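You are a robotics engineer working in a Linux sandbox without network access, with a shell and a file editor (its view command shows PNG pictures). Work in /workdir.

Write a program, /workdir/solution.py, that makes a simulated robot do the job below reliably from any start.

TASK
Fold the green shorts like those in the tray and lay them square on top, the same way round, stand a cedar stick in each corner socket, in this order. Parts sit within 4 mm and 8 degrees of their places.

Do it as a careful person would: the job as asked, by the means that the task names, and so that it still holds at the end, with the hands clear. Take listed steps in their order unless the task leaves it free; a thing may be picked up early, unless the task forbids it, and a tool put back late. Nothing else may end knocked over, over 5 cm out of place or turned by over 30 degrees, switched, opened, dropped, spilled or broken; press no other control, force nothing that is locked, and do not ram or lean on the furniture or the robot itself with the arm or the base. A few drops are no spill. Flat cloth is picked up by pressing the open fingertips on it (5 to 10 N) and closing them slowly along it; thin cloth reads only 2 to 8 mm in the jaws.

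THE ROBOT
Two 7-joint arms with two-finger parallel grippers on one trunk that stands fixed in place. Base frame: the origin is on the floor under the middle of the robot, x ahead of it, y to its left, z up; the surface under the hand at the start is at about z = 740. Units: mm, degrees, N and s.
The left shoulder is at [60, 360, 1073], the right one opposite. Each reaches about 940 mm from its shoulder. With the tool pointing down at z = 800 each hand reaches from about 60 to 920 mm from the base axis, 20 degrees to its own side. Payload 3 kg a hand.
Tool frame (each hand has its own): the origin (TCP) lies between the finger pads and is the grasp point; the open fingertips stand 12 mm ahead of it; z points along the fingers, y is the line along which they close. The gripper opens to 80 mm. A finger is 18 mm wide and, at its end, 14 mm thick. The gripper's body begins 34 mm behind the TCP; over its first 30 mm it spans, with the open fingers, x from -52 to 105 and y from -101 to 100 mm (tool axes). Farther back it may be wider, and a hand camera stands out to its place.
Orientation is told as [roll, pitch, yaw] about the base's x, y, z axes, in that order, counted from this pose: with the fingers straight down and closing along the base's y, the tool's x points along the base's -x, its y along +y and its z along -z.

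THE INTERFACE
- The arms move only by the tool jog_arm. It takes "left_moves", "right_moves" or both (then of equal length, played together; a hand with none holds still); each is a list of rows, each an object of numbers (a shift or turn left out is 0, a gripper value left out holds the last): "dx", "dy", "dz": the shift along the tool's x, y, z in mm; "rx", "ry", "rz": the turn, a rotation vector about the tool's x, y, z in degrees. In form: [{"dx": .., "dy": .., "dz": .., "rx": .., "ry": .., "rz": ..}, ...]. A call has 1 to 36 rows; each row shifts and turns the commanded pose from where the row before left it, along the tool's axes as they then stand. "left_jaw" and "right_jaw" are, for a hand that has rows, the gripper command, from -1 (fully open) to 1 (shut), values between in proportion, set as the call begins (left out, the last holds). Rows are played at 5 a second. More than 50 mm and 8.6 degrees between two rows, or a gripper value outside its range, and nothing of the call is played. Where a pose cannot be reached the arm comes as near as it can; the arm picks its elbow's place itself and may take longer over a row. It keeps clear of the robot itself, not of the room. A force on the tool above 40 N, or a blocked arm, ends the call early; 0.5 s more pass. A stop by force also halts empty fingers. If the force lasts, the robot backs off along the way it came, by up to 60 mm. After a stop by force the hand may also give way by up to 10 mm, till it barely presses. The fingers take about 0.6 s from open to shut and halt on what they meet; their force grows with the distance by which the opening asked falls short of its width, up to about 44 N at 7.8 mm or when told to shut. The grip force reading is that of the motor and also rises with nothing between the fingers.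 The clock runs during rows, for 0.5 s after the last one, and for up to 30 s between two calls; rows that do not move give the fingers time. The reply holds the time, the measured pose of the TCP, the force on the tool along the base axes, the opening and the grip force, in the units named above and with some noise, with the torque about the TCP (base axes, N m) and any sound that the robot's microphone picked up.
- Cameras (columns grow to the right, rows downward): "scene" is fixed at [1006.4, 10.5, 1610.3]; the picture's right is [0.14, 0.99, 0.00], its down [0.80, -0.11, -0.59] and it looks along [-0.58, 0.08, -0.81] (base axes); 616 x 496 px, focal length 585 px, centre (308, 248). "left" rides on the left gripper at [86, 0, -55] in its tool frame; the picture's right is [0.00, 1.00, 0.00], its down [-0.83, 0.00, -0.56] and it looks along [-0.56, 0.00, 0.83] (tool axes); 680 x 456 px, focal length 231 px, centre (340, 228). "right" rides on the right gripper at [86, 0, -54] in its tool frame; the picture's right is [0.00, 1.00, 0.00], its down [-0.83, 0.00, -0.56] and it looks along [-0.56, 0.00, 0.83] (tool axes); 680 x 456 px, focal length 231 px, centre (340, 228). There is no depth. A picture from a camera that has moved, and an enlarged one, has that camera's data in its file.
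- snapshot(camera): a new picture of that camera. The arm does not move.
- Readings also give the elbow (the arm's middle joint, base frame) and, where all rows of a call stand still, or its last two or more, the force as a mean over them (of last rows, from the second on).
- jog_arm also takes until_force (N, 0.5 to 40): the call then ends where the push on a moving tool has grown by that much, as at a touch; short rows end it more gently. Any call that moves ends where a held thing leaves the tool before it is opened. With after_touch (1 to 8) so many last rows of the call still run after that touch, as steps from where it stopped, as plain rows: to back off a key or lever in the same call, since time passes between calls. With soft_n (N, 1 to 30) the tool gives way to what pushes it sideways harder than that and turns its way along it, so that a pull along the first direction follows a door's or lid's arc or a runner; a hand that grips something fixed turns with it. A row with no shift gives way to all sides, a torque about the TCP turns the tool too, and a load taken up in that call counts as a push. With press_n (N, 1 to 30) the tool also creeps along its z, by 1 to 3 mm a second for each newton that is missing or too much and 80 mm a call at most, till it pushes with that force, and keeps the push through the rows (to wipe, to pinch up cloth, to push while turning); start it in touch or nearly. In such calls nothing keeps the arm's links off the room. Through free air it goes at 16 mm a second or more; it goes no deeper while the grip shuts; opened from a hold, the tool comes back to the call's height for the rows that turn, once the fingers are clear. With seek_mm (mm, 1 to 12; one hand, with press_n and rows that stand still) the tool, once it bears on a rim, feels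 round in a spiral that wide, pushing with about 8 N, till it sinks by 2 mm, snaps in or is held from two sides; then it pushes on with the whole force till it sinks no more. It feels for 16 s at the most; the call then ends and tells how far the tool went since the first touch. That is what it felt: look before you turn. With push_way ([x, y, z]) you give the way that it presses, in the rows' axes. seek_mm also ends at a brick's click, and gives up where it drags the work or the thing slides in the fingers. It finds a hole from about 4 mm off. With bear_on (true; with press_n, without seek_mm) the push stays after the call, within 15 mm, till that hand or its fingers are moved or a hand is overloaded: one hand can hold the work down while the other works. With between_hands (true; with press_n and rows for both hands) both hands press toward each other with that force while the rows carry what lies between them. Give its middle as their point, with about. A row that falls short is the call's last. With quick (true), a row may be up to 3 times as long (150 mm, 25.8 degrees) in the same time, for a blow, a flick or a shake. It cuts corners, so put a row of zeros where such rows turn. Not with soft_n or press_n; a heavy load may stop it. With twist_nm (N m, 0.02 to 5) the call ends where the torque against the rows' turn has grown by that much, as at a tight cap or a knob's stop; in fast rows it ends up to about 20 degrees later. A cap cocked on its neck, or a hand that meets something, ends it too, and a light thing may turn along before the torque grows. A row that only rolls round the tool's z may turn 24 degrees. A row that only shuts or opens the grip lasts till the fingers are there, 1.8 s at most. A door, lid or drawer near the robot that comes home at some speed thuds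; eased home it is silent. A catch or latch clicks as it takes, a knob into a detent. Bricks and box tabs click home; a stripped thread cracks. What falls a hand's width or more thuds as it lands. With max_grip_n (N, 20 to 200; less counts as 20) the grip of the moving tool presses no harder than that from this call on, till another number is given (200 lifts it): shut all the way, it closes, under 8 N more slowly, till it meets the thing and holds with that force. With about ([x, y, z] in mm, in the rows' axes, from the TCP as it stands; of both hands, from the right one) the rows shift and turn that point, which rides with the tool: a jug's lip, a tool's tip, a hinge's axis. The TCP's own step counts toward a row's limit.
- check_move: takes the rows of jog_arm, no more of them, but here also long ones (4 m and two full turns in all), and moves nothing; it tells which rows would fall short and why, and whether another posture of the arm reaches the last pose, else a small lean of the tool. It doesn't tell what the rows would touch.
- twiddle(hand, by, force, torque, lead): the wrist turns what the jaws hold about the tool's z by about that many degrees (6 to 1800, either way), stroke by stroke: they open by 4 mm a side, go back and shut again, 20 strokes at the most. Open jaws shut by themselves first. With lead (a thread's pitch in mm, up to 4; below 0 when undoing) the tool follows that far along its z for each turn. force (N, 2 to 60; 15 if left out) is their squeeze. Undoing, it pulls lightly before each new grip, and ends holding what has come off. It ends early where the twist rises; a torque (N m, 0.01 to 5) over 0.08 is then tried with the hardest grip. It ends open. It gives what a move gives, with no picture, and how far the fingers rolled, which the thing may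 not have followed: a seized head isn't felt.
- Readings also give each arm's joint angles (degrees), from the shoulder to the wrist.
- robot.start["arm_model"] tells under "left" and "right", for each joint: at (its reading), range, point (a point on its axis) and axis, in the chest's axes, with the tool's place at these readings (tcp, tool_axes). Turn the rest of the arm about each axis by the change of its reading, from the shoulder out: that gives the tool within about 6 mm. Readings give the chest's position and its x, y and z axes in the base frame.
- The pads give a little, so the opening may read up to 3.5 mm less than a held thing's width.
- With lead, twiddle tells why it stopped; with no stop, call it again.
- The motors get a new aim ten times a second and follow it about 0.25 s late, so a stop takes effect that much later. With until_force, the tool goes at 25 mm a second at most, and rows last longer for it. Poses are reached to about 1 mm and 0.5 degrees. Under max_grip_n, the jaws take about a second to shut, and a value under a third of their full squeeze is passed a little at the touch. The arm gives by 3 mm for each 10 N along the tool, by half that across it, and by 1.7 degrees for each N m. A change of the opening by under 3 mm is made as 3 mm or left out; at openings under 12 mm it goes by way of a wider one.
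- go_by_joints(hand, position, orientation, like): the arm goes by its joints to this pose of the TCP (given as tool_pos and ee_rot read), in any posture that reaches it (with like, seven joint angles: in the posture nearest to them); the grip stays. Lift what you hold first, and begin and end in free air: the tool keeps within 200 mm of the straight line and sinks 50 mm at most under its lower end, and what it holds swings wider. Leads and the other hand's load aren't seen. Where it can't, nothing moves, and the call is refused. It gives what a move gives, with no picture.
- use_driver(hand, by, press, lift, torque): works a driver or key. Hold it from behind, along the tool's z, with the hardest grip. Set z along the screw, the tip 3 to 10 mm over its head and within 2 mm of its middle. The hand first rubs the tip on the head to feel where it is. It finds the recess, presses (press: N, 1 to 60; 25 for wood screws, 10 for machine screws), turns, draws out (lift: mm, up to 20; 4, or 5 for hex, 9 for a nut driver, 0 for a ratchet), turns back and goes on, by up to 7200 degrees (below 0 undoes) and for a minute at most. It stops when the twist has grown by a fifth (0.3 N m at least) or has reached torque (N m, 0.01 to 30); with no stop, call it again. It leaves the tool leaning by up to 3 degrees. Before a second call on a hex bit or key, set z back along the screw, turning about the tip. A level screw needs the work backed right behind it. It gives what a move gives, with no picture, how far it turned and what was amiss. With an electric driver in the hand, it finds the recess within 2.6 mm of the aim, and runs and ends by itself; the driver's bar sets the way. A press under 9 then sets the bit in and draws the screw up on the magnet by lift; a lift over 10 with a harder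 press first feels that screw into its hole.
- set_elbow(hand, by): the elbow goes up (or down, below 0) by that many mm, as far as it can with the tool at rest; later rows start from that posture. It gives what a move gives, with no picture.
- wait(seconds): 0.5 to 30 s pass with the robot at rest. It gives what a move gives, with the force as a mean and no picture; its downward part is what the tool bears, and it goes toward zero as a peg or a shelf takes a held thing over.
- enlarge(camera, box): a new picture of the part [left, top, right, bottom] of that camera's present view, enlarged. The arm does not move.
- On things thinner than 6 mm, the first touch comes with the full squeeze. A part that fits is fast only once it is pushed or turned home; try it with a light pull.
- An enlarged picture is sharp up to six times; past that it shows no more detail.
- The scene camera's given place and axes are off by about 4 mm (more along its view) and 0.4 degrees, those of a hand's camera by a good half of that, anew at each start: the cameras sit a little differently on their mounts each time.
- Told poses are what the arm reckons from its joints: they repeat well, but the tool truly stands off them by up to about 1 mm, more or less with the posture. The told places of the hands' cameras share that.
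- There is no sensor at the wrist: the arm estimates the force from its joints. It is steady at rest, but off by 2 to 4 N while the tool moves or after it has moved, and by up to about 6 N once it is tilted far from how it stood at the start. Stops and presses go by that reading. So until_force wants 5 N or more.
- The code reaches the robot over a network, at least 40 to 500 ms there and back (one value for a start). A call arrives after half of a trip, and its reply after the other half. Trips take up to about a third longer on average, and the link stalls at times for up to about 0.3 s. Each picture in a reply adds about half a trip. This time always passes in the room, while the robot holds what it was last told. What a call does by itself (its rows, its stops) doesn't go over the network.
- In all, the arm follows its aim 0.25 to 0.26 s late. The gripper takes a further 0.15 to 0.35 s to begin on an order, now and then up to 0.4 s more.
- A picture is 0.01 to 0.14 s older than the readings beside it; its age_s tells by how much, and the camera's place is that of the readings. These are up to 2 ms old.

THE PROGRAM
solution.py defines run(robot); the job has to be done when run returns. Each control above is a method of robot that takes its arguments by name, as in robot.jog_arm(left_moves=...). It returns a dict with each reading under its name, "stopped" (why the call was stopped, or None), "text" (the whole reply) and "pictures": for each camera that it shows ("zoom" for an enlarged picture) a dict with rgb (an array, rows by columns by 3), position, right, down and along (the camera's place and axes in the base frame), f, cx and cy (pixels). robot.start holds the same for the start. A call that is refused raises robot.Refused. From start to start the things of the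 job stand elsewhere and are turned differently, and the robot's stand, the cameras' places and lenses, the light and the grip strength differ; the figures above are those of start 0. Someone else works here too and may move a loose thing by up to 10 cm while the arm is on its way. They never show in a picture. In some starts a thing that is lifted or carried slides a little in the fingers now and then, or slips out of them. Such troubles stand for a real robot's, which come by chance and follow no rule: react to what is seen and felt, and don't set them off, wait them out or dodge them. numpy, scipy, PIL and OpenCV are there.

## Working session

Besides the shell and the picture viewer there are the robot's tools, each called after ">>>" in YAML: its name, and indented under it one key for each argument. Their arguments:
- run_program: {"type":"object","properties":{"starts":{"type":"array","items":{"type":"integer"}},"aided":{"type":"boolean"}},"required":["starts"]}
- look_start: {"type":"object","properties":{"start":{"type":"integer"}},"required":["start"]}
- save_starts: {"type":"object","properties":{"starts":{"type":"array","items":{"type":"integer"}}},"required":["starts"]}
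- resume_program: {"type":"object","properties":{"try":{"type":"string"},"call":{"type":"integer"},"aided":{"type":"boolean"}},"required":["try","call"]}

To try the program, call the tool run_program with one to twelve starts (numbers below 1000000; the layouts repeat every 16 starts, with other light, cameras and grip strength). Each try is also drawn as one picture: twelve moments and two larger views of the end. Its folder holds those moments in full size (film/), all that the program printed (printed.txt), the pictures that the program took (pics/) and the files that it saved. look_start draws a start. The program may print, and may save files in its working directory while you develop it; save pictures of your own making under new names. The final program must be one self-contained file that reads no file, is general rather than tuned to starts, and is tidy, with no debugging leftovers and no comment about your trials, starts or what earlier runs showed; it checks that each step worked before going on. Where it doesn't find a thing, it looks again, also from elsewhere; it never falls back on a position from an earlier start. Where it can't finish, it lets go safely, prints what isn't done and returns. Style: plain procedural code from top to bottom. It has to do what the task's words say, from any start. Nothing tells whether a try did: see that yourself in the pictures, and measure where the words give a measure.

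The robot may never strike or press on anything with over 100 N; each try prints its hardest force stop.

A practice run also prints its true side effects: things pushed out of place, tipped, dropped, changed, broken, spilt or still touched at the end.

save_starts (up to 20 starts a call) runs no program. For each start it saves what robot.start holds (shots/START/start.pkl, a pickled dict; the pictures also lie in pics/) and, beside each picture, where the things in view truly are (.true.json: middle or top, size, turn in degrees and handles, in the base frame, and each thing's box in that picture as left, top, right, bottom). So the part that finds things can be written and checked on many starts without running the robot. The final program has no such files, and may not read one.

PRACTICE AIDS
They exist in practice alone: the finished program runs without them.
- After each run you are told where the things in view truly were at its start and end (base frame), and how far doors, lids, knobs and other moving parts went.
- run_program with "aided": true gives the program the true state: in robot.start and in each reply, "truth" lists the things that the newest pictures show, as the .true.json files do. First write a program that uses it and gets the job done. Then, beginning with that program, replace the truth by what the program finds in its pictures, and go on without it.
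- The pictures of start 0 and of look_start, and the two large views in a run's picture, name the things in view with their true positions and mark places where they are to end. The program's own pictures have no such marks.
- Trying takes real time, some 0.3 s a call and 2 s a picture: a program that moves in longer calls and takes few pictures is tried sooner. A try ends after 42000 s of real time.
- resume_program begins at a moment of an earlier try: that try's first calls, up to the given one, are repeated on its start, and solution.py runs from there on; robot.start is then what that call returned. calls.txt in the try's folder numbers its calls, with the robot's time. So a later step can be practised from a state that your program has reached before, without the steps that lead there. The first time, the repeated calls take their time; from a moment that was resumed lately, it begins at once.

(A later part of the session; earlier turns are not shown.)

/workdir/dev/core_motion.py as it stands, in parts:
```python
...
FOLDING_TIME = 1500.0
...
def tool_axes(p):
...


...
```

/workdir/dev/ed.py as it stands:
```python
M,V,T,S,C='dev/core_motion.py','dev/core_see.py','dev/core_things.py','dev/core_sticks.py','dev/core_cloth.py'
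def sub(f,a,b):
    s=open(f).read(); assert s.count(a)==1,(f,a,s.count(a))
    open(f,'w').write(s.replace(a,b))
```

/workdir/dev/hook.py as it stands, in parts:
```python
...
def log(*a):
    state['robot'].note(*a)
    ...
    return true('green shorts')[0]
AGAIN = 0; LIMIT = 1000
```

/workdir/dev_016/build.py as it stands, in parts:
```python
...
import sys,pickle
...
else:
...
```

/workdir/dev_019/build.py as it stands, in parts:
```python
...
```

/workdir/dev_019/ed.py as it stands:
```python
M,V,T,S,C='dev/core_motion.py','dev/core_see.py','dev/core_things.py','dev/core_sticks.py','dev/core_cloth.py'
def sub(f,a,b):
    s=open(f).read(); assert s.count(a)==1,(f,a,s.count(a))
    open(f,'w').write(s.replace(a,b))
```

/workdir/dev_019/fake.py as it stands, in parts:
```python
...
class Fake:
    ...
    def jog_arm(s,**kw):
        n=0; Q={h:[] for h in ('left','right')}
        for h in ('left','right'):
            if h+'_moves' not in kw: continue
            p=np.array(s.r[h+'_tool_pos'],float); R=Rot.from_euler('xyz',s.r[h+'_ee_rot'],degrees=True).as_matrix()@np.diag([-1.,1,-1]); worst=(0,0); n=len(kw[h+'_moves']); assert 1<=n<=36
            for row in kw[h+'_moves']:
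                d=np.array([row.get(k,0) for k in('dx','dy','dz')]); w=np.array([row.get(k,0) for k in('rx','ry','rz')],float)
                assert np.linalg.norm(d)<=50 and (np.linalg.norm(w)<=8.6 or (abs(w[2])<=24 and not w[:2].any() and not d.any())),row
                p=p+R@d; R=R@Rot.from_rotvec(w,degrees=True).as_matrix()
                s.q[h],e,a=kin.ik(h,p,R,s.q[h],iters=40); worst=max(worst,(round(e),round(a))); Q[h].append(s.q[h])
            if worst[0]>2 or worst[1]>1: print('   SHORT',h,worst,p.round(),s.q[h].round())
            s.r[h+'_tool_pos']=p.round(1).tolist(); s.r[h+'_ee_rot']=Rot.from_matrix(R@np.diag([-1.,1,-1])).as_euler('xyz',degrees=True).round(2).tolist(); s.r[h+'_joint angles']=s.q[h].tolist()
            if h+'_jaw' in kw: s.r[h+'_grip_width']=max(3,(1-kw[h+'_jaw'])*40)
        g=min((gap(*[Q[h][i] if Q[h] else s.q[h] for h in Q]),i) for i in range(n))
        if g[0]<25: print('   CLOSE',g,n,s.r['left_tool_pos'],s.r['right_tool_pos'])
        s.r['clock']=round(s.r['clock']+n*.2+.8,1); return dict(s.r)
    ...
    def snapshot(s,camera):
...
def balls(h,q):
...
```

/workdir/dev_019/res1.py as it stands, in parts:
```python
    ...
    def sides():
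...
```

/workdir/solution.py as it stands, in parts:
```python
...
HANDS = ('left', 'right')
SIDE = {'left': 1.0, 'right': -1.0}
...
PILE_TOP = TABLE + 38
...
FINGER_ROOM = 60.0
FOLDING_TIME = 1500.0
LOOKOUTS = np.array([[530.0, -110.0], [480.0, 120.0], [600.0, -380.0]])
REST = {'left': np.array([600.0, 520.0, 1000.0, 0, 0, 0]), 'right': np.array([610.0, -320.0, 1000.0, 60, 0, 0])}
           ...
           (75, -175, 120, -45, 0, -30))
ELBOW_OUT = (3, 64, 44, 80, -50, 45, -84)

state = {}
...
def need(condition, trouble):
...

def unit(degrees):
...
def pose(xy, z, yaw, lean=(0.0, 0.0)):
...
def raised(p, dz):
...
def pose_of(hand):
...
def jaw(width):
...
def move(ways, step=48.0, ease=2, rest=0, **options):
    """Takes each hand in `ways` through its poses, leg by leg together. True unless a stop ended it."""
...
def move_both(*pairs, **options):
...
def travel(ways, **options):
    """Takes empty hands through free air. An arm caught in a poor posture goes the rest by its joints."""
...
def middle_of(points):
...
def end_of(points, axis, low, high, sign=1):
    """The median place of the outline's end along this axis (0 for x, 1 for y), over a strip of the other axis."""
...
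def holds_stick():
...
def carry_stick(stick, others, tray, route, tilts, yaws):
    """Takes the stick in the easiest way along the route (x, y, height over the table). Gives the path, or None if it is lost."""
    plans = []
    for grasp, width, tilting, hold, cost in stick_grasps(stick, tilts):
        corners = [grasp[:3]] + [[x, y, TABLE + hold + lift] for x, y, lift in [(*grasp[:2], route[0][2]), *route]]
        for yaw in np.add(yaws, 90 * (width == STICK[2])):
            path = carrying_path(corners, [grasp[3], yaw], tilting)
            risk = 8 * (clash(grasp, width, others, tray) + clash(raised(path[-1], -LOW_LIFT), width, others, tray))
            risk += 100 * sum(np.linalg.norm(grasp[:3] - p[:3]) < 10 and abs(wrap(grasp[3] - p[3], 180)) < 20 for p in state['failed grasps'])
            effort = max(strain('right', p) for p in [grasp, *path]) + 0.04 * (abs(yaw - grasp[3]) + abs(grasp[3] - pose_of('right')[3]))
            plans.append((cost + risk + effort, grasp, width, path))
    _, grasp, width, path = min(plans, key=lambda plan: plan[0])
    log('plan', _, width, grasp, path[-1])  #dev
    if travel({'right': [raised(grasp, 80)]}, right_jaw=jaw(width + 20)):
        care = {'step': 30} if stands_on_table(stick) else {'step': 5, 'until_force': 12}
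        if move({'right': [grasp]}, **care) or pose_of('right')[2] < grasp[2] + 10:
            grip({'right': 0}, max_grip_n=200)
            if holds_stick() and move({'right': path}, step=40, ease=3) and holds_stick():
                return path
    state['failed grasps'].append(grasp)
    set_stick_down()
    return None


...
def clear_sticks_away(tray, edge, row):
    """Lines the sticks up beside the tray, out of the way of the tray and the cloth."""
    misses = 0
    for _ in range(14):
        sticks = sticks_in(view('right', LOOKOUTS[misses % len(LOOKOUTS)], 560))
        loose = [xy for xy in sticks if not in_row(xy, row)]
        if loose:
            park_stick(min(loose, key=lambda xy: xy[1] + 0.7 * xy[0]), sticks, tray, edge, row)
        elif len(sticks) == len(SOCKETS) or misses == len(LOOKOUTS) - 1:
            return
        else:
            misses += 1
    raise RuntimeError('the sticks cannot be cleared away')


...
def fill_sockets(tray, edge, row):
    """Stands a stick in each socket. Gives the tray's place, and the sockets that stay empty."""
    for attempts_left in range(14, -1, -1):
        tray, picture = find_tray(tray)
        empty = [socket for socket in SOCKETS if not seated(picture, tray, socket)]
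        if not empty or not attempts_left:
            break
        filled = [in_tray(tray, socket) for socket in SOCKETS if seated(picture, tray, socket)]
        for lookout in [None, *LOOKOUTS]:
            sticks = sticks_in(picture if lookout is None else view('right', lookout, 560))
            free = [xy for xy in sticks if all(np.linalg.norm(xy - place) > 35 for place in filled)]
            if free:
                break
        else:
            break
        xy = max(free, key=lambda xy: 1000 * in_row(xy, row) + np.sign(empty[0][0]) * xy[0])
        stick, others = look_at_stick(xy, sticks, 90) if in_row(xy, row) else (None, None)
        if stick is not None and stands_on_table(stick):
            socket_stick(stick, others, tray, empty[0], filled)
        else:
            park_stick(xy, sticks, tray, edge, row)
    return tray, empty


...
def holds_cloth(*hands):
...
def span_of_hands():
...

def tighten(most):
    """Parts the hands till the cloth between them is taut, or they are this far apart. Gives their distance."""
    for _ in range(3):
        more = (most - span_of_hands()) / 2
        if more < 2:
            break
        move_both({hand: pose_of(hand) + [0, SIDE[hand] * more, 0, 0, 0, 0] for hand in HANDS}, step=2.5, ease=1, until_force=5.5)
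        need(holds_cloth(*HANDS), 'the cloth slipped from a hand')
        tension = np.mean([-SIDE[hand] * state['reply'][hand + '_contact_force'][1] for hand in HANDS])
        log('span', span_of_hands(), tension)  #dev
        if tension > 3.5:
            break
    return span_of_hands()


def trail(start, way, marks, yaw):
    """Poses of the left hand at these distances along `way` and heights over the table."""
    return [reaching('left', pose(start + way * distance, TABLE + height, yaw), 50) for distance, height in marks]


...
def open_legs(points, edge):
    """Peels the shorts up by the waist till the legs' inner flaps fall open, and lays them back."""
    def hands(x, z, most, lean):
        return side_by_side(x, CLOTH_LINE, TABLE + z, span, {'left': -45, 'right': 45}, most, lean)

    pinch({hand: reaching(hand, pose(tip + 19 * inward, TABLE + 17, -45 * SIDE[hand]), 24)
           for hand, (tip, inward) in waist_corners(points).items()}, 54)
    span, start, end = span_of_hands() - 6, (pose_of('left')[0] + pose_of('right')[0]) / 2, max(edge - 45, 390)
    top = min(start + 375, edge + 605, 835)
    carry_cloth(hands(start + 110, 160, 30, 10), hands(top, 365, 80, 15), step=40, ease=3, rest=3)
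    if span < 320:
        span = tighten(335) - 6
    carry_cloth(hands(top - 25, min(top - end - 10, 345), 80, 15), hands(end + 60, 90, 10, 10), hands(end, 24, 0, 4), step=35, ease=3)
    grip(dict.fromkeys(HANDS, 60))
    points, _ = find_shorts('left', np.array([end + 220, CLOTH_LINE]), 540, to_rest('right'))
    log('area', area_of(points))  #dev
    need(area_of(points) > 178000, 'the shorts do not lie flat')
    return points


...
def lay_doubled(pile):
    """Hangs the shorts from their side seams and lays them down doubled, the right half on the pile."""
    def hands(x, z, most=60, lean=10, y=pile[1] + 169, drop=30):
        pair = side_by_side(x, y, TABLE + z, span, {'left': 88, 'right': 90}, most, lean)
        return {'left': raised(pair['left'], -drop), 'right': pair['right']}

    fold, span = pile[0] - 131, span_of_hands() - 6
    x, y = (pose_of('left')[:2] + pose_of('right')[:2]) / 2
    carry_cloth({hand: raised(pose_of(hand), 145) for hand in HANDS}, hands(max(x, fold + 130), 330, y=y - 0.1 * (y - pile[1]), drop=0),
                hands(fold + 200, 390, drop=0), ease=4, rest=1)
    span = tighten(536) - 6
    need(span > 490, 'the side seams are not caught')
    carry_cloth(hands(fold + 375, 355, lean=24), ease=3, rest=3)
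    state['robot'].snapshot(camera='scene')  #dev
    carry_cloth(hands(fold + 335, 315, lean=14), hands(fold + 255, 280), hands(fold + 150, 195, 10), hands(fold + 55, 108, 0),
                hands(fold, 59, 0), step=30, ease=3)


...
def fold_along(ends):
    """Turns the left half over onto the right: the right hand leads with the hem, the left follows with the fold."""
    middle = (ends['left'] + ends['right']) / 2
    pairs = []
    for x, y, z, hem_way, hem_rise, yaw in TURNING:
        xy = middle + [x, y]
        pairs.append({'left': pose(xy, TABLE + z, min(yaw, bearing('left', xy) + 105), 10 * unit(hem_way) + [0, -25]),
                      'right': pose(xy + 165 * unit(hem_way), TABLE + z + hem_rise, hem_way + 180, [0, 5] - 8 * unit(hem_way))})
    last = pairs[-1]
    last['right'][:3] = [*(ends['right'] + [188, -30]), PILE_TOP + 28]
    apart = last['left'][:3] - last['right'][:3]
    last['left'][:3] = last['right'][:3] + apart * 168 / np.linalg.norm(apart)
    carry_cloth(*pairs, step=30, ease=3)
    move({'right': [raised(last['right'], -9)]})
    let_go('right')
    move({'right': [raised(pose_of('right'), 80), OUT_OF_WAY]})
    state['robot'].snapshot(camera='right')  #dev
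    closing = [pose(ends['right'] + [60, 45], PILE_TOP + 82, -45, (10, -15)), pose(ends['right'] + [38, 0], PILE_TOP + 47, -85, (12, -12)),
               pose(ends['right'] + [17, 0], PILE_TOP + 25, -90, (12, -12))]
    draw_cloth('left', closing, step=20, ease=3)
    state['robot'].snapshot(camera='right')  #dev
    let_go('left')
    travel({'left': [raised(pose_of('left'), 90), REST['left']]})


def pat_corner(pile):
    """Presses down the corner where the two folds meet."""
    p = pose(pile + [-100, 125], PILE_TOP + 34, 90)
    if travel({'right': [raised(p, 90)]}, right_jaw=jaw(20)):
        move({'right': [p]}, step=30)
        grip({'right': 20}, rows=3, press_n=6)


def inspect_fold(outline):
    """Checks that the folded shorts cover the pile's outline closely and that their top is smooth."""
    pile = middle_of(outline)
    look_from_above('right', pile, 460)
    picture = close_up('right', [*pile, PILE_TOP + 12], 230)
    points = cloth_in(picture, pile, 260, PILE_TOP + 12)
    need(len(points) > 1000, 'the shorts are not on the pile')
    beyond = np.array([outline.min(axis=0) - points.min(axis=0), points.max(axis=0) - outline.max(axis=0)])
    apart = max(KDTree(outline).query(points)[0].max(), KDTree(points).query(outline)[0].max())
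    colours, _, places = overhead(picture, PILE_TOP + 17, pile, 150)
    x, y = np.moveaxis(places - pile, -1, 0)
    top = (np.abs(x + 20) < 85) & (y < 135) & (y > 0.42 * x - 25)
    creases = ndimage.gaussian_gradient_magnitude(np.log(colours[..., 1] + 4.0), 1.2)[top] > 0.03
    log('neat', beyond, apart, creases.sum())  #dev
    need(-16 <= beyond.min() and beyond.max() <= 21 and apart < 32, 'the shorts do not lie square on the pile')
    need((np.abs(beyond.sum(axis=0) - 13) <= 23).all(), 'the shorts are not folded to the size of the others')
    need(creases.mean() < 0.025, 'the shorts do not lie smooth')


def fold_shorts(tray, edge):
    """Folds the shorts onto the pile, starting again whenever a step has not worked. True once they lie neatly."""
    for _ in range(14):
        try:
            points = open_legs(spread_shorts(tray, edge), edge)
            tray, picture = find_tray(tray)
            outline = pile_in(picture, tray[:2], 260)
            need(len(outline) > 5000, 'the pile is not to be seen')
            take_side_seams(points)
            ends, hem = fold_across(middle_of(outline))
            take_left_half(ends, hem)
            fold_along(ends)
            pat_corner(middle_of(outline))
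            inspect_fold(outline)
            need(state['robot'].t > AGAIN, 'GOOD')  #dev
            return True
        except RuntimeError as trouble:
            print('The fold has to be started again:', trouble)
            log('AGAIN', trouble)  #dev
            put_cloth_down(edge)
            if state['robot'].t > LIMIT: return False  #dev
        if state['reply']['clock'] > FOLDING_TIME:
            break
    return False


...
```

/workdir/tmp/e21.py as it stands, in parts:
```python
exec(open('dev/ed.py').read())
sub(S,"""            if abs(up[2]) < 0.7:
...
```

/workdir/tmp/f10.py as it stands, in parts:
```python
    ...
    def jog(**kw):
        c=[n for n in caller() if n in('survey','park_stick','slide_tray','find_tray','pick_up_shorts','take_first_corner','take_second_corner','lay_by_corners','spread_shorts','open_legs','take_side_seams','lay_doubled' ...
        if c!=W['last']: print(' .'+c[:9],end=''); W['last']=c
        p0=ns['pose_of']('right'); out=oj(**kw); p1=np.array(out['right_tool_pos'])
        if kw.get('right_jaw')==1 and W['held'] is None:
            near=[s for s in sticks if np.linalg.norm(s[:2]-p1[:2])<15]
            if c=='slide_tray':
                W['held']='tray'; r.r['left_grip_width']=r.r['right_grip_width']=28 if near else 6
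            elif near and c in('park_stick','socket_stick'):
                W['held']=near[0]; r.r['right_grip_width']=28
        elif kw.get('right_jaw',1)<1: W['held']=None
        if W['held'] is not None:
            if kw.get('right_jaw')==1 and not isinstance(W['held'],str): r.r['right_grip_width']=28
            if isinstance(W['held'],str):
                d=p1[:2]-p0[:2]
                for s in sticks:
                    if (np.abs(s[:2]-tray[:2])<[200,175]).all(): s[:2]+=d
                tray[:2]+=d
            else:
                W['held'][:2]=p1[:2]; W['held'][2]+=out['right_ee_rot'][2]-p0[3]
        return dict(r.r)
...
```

```bash
cd /workdir && python - <<'EOF'
import re,glob,numpy as np
for d in sorted(glob.glob('runs/019_*')+glob.glob('runs/020_*')):
    F={}
    for l in open(d+'/log.txt'):
        h=re.findall(r'([LR])\[\d+\] (\[.*?\]) \[.*?\] F(\[.*?\]) w([\d.]+)',l)
        if '<fold_along>' in l and len(h)==2:
            v=np.subtract(eval(h[1][1]),eval(h[0][1])); n=np.linalg.norm(v); s=f"{n:.0f} T {np.dot(eval(h[0][2]),v)/n:.1f} {-np.dot(eval(h[1][2]),v)/n:.1f} w {h[0][3]} {h[1][3]}"
        if l.startswith('# hems'):
            a=np.array([eval(x) for x in re.findall(r'\[.*?\]',l)]); e=f"SH {(a[2]-a[0]).round()} SS {(a[0]-a[1]).round()}"
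        if l.startswith('# neat'): print(d[5:8],d[-2:],s,e,l[7:].strip())
EOF
```

```text
019 t1 169 T -0.8 1.1 w 2.3 2.1 SH [178.  47.] SS [  2. 514.] [[6.0, 12.0], [8.0, 8.0]] 14.4 5
019 10 164 T 2.5 5.0 w 4.2 2.8 SH [187.  56.] SS [ -5. 515.] [[19.0, 20.0], [-11.0, 8.0]] 22.0 82
019 13 167 T 3.3 7.3 w 3.7 2.6 SH [172.  61.] SS [  3. 510.] [[1.0, 18.0], [11.0, 10.0]] 18.7 0
019 14 167 T 0.1 1.3 w 4.6 3.3 SH [185.  44.] SS [ -4. 520.] [[5.0, -2.0], [1.0, 18.0]] 26.0 39
019 24 167 T 0.1 0.1 w 2.9 2.6 SH [182.  58.] SS [  6. 508.] [[10.0, 22.0], [2.0, 4.0]] 24.0 0
019 24 167 T 0.1 0.9 w 3.6 2.6 SH [180.  60.] SS [  8. 510.] [[8.0, 15.0], [6.0, 7.0]] 17.0 0
019 25 166 T 1.1 1.5 w 3.4 2.7 SH [169.  56.] SS [ -3. 515.] [[6.0, 26.0], [-6.0, 2.0]] 28.0 53
019 27 168 T -0.4 2.1 w 3.4 2.7 SH [177.  52.] SS [  9. 515.] [[4.0, 13.0], [2.0, 9.0]] 13.6 13
019 t5 169 T -0.8 -0.0 w 4.0 2.9 SH [178.  63.] SS [ -3. 518.] [[8.0, 10.0], [10.0, 14.0]] 22.4 0
019 t6 164 T 1.7 3.8 w 2.7 2.0 SH [174.  55.] SS [ -2. 519.] [[30.0, 24.0], [-4.0, 8.0]] 30.0 2
019 t9 165 T 3.5 7.2 w 4.1 3.8 SH [169.  67.] SS [ -3. 506.] [[3.0, 16.0], [-1.0, 14.0]] 22.2 0
020 64 161 T 12.4 13.8 w 2.9 2.9 SH [179.  57.] SS [  4. 508.] [[24.0, 23.0], [-2.0, -1.0]] 28.0 71
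020 64 167 T 0.5 2.2 w 3.6 2.5 SH [171.  59.] SS [  6. 518.] [[-2.0, 7.0], [8.0, 15.0]] 25.0 0
020 66 165 T 2.1 4.5 w 4.2 2.7 SH [172.  56.] SS [ -6. 514.] [[5.0, 7.0], [-1.0, 15.0]] 15.0 53
020 67 169 T 0.8 1.8 w 2.3 2.7 SH [176.  47.] SS [  1. 520.] [[11.0, 10.0], [3.0, 22.0]] 22.0 0
020 67 160 T 11.8 13.2 w 2.3 3.1 SH [177.  58.] SS [ -4. 519.] [[13.0, 10.0], [-5.0, 12.0]] 22.0 39
020 68 166 T 0.7 -0.5 w 3.5 2.9 SH [178.  52.] SS [ -2. 503.] [[2.0, -4.0], [-4.0, 20.0]] 32.6 42
020 68 166 T 4.6 5.7 w 3.7 2.4 SH [180.  56.] SS [ 10. 504.] [[6.0, 8.0], [2.0, 12.0]] 24.2 123
020 70 167 T 2.7 -1.1 w 2.3 2.3 SH [178.  55.] SS [  4. 517.] [[12.0, 5.0], [4.0, 17.0]] 21.0 62
020 71 167 T 0.6 -0.3 w 7.4 2.0 SH [188.  62.] SS [  2. 508.] [[8.0, -3.0], [0.0, 11.0]] 24.0 46
020 73 164 T 5.6 10.3 w 5.0 2.5 SH [178.  63.] SS [  3. 516.] [[6.0, 11.0], [4.0, 5.0]] 13.0 20
020 75 167 T 1.3 1.9 w 2.8 3.0 SH [162.  61.] SS [ -2. 501.] [[8.0, -4.0], [6.0, 12.0]] 19.7 15
020 76 167 T 2.5 -0.4 w 2.4 2.7 SH [174.  58.] SS [  4. 519.] [[8.0, 26.0], [14.0, 18.0]] 26.3 0
020 76 165 T 4.5 4.4 w 2.7 2.7 SH [178.  68.] SS [  2. 524.] [[8.0, 18.0], [0.0, 4.0]] 20.0 21
020 78 166 T 1.0 1.8 w 4.1 2.7 SH [188.  56.] SS [ -3. 511.] [[3.0, 5.0], [-3.0, 23.0]] 27.2 24
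020 78 166 T 1.7 3.4 w 2.0 2.4 SH [155.  63.] SS [ -1. 529.] [[8.0, -9.0], [10.0, 31.0]] 33.0 52
020 78 164 T 4.9 5.4 w 2.7 3.4 SH [176.  53.] SS [  2. 517.] [[21.0, 15.0], [-3.0, 13.0]] 27.2 39
020 79 170 T 0.2 3.2 w 3.1 2.7 SH [192.  41.] SS [ -4. 516.] [[8.0, 4.0], [-2.0, 18.0]] 28.0 54
```

```bash
cd /workdir && cat > tmp/e22.py <<'EOF'
exec(open('dev/ed.py').read())
a=open(C).read()
i,j=a.index('def tighten'),a.index('def trail')
a=a[:i]+'''def pull_on_hands():
    return np.mean([-SIDE[hand] * state['reply'][hand + '_contact_force'][1] for hand in HANDS])


def tighten(most):
    """Parts the hands till the cloth between them is taut, or they are this far apart. Gives their distance."""
    slack = pull_on_hands()
    for _ in range(3):
        more = (most - span_of_hands()) / 2
        if more < 2 or pull_on_hands() > slack + 1.2:
            break
        move_both({hand: pose_of(hand) + [0, SIDE[hand] * more, 0, 0, 0, 0] for hand in HANDS}, step=3, ease=1, until_force=5.5)
        need(holds_cloth(*HANDS), 'the cloth slipped from a hand')
        log('span', span_of_hands(), pull_on_hands() - slack)  #dev
    return span_of_hands()


'''+a[j:]
i,j=a.index('def pat_corner'),a.index('def inspect_fold')
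a=a[:i]+'''def pat_flat(pile):
    """Pats the folded shorts down, along their folds and then their open sides."""
    pats = [pose(pile + place, PILE_TOP + 26, 90) for place in PATS]
    need(travel({'right': [raised(pats[0], 90)]}, right_jaw=jaw(30)), 'a hand cannot get to the pile')
    for p in pats:
        move({'right': [np.r_[pose_of('right')[:2], raised(p, 48)[2:]], raised(p, 48), p]}, step=35)
        if tuple(p[:2] - pile)[1] < -80 or p is pats[2]: state['robot'].snapshot(camera='right')  #dev


'''+a[j:]
open(C,'w').write(a)
sub(C,"pat_corner(middle_of(outline))","pat_flat(middle_of(outline))")
sub(M,"ELBOW_OUT = (","PATS = ((95, 128), (0, 128), (-95, 125), (-95, 55), (-95, -15), (-95, -85), (-15, -45), (40, -5), (100, 15), (100, 70))\nELBOW_OUT = (")
sub(C,"span = tighten(536) - 6","span = tighten(536) - 4")
sub(C,"span = tighten(335) - 6","span = tighten(335) - 4")
sub(C,"y=pile[1] + 169","y=pile[1] + 164")
sub(C,"apart * 168 /","apart * 158 /")
sub(C,"xy + 165 * unit(hem_way)","xy + 160 * unit(hem_way)")
sub(C,"""    need(-16 <= beyond.min() and beyond.max() <= 21 and apart < 32, 'the shorts do not lie square on the pile')
""","""    need(-14 <= beyond.min() and (beyond <= MOST_OVERHANG).all() and apart < 32, 'the shorts do not lie square on the pile')
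    need(end_of(points, 0, pile[1] - 110, pile[1] + 130, -1) - points[:, 0].min() < 15, 'a corner of the shorts sticks out')
""")
sub(M,"FOLDING_TIME = 1500.0\n","MOST_OVERHANG = np.array([[17.0, 22.0], [19.0, 17.0]])\nFOLDING_TIME = 3000.0\n")
sub(C,"""    for _ in range(14):
        try:""","""    for _ in range(24):
        try:""")
sub(S,"range(14, -1, -1)","range(24, -1, -1)")
sub(S,"    for _ in range(14):\n        sticks","    for _ in range(20):\n        sticks")
sub(S,"for p in state['failed grasps'])","for p in state['missed grasps'])")
sub(C,"'failed grasps'","'missed grasps'")
sub(S,"""            if holds_stick() and move({'right': path}, step=40, ease=3) and holds_stick():
                return path
    state['failed grasps'].append(grasp)
""","""    state['missed grasps'] = [] if holds_stick() else [*state['missed grasps'], grasp]
    if holds_stick() and move({'right': path}, step=40, ease=3) and holds_stick():
        return path
""")
EOF
cp solution.py tmp/sol020.py; sed -i 's/if g\[0\]<25/if g[0]<int(os.environ.get("GAP",25))/' dev/fake.py; GAP=70 python tmp/f10.py 12 | grep CLOSE | sed -E 's/.*(\.[a-z_]+ +CLOSE)/\1/' | cut -c1-150; python tmp/e22.py; python dev/build.py 9; sed -i 's/pat_corner/pat_flat/' tmp/f10.py; echo; GAP=70 python tmp/f10.py 12 9| grep "CLOSE\|SHORT\|Error\|BYJ" | sed -E 's/.*(\.[a-z_]+ +[CSB])/\1/' | cut -c1-150
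```

```text
.take_left   CLOSE (55, 8) 9 [520.3, 177.3, 847.0] [659.4, 76.2, 795.0]
   CLOSE (53, 0) 4 [520.3, 177.3, 757.2] [659.4, 76.2, 795.0]
   CLOSE (63, 0) 4 [520.3, 177.3, 757.2] [659.4, 76.2, 795.0]
   CLOSE (63, 0) 5 [520.3, 177.3, 757.2] [659.4, 76.2, 795.0]
   CLOSE (56, 2) 3 [520.3, 177.3, 787.2] [659.4, 76.2, 795.0]
.fold_alon   CLOSE (59, 0) 23 [592.6, -250.8, 860.8] [706.0, -362.0, 806.0]

.take_left   CLOSE (55, 9) 10 [520.3, 173.3, 847.0] [659.4, 72.2, 795.0]
   CLOSE (53, 0) 4 [520.3, 173.3, 757.2] [659.4, 72.2, 795.0]
   CLOSE (63, 0) 4 [520.3, 173.3, 757.2] [659.4, 72.2, 795.0]
   CLOSE (63, 0) 5 [520.3, 173.3, 757.2] [659.4, 72.2, 795.0]
   CLOSE (56, 2) 3 [520.3, 173.3, 787.2] [659.4, 72.2, 795.0]
.fold_alon   CLOSE (58, 0) 23 [599.8, -262.9, 857.3] [706.0, -368.0, 806.0]
.find_tray   BYJOINTS right [ 681. -228. 1132.] [-129.  -46.  112.   64.   36.  110.  -19.]
.take_left   CLOSE (55, 9) 10 [472.3, 173.3, 847.0] [611.4, 72.2, 795.0]
   CLOSE (53, 0) 4 [472.3, 173.3, 757.2] [611.4, 72.2, 795.0]
   CLOSE (63, 0) 4 [472.3, 173.3, 757.2] [611.4, 72.2, 795.0]
   CLOSE (63, 0) 5 [472.3, 173.3, 757.2] [611.4, 72.2, 795.0]
   CLOSE (56, 2) 3 [472.3, 173.3, 787.2] [611.4, 72.2, 795.0]
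.fold_alon   CLOSE (58, 0) 23 [551.8, -262.9, 857.3] [658.0, -368.0, 806.0]
.find_tray   BYJOINTS right [ 658. -222. 1127.] [-127.  -44.  112.   67.   33.  112.  -20.]
.slide_tra   BYJOINTS left [422. -82. 878.] [106.  36. -57. 120.  42.  47.  23.]
```

```bash
cd /workdir && cat > tmp/gp.py <<'EOF'
import sys,re,glob; sys.path.insert(0,'dev')
from fake import *
import fake
exec(open('dev/core_motion.py').read())
def where(ql,qr):
    a,b=balls('left',ql),balls('right',qr); D=np.linalg.norm(a[:,None,:3]-b[None,:,:3],axis=2)-a[:,None,3]-b[None,:,3]; i,j=np.unravel_index(D.argmin(),D.shape); return round(D.min()),int(i//9),int(j//9)
for d in sorted(glob.glob('runs/020_*'))[:6]:
    L=open(d+'/log.txt').read().split('\n')
    for i,l in enumerate(L):
        if '<fold_along>' in l and ' L[' in l and ' R[' in l:
            ql,qr=[np.array(eval(x),float) for x in re.findall(r'q(\[.*?\])',l)]
            f=[x for x in L[i:i+12] if '<draw_cloth>' in x][0]; qf=np.array(eval(re.findall(r'q(\[.*?\])',f)[0]),float)
            print(d[-2:],qr,qf,where(ql,qr),where(qf,qr))
S=np.array([518,-334.])
for yr in (135,160,180):
 for lr in ((-6,11),(-18,8),(-30,5)):
  qq,e,a=kin.ik('right',np.array([*S+[180,-35],800]),tool_axes(pose(S,0,yr,lr)),qr)
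  print(yr,lr,qq.round(),round(e),end=' ')
  for ll in ((12,-12),(15,-22),(22,-22)):
   q,e2,a=kin.ik('left',np.array([*S+[20,0],805]),tool_axes(pose(S,0,-90,ll)),qf); print(where(q,qq),round(e2),end=' ')
  print()
EOF
python tmp/gp.py
```

```text
64 [ -42.   56.   49.   96.  -37.   54. -116.] [ 53.  67.   2.  56.  -8.  39. -29.] (92, 4, 2) (43, 4, 2)
64 [ -43.   57.   50.   95.  -39.   54. -115.] [ 58.  66.  -6.  58.   3.  38. -35.] (107, 4, 2) (54, 4, 2)
66 [ -30.   47.   32.   97.  -17.   48. -127.] [ 51.  68.   5.  54. -12.  41. -28.] (97, 4, 2) (49, 4, 2)
67 [ -43.   54.   47.   97.  -35.   53. -117.] [ 55.  67.   1.  56.  -6.  39. -29.] (110, 4, 2) (61, 4, 2)
67 [ -48.   60.   55.   97.  -44.   57. -113.] [ 69.  69. -23.  55.  24.  41. -43.] (101, 4, 2) (46, 4, 2)
68 [ -41.   55.   47.   95.  -35.   53. -116.] [ 54.  66.   1.  57.  -6.  39. -31.] (98, 4, 1) (54, 4, 2)
68 [ -48.   64.   58.   94.  -48.   59. -111.] [ 66.  68. -19.  57.  20.  40. -42.] (109, 4, 2) (55, 4, 2)
70 [ -42.   54.   47.   98.  -35.   52. -116.] [ 59.  66.  -5.  57.   2.  39. -33.] (99, 4, 2) (48, 4, 2)
71 [ -42.   55.   48.   97.  -35.   52. -116.] [ 59.  65.  -6.  59.   3.  38. -34.] (96, 4, 1) (49, 4, 2)
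135 (-6, 11) [ -44.   55.   48.   99.  -35.   52. -119.] 0 (47, 4, 2) 0 (57, 4, 2) 0 (64, 4, 2) 0 
135 (-18, 8) [ -37.   59.   45.   86.  -32.   70. -120.] 0 (63, 4, 2) 0 (72, 4, 2) 0 (81, 4, 2) 0 
135 (-30, 5) [ -28.   65.   42.   69.  -31.   89. -122.] 0 (62, 3, 1) 0 (85, 4, 4) 0 (94, 4, 4) 0 
160 (-6, 11) [ -47.   58.   51.   98.  -40.   54. -141.] 0 (47, 4, 2) 0 (58, 4, 2) 0 (65, 4, 2) 0 
160 (-18, 8) [ -40.   61.   49.   86.  -37.   72. -143.] 0 (63, 4, 2) 0 (73, 4, 2) 0 (81, 4, 2) 0 
160 (-30, 5) [ -31.   67.   46.   69.  -34.   90. -145.] 0 (66, 3, 1) 0 (88, 4, 2) 0 (97, 4, 2) 0 
180 (-6, 11) [ -49.   60.   54.   98.  -44.   56. -160.] 0 (45, 4, 4) 0 (49, 4, 4) 0 (59, 4, 4) 0 
180 (-18, 8) [ -42.   63.   52.   85.  -40.   73. -161.] 0 (60, 4, 4) 0 (63, 4, 4) 0 (74, 4, 4) 0 
180 (-30, 5) [ -32.   69.   49.   69.  -37.   91. -164.] 0 (68, 3, 1) 0 (77, 4, 4) 0 (88, 4, 4) 0 
```

```bash
cd /workdir && sed -n '/^def carry_stick/,/^def set_stick_down/p' dev/core_sticks.py; sed -i 's/LIMIT = 1000/LIMIT = 1100/' dev/hook.py && python dev/build.py 9
```

```text
def carry_stick(stick, others, tray, route, tilts, yaws):
    """Takes the stick in the easiest way along the route (x, y, height over the table). Gives the path, or None if it is lost."""
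    plans = []
    for grasp, width, tilting, hold, cost in stick_grasps(stick, tilts):
        corners = [grasp[:3]] + [[x, y, TABLE + hold + lift] for x, y, lift in [(*grasp[:2], route[0][2]), *route]]
        for yaw in np.add(yaws, 90 * (width == STICK[2])):
            path = carrying_path(corners, [grasp[3], yaw], tilting)
            risk = 8 * (clash(grasp, width, others, tray) + clash(raised(path[-1], -LOW_LIFT), width, others, tray))
            risk += 100 * sum(np.linalg.norm(grasp[:3] - p[:3]) < 10 and abs(wrap(grasp[3] - p[3], 180)) < 20 for p in state['missed grasps'])
            effort = max(strain('right', p) for p in [grasp, *path]) + 0.04 * (abs(yaw - grasp[3]) + abs(grasp[3] - pose_of('right')[3]))
            plans.append((cost + risk + effort, grasp, width, path))
    _, grasp, width, path = min(plans, key=lambda plan: plan[0])
    log('plan', _, width, grasp, path[-1])  #dev
    if travel({'right': [raised(grasp, 80)]}, right_jaw=jaw(width + 20)):
        care = {'step': 30} if stands_on_table(stick) else {'step': 5, 'until_force': 12}
        if move({'right': [grasp]}, **care) or pose_of('right')[2] < grasp[2] + 10:
            grip({'right': 0}, max_grip_n=200)
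    state['missed grasps'] = [] if holds_stick() else [*state['missed grasps'], grasp]
    if holds_stick() and move({'right': path}, step=40, ease=3) and holds_stick():
        return path
    set_stick_down()
    return None


def set_stick_down():
```

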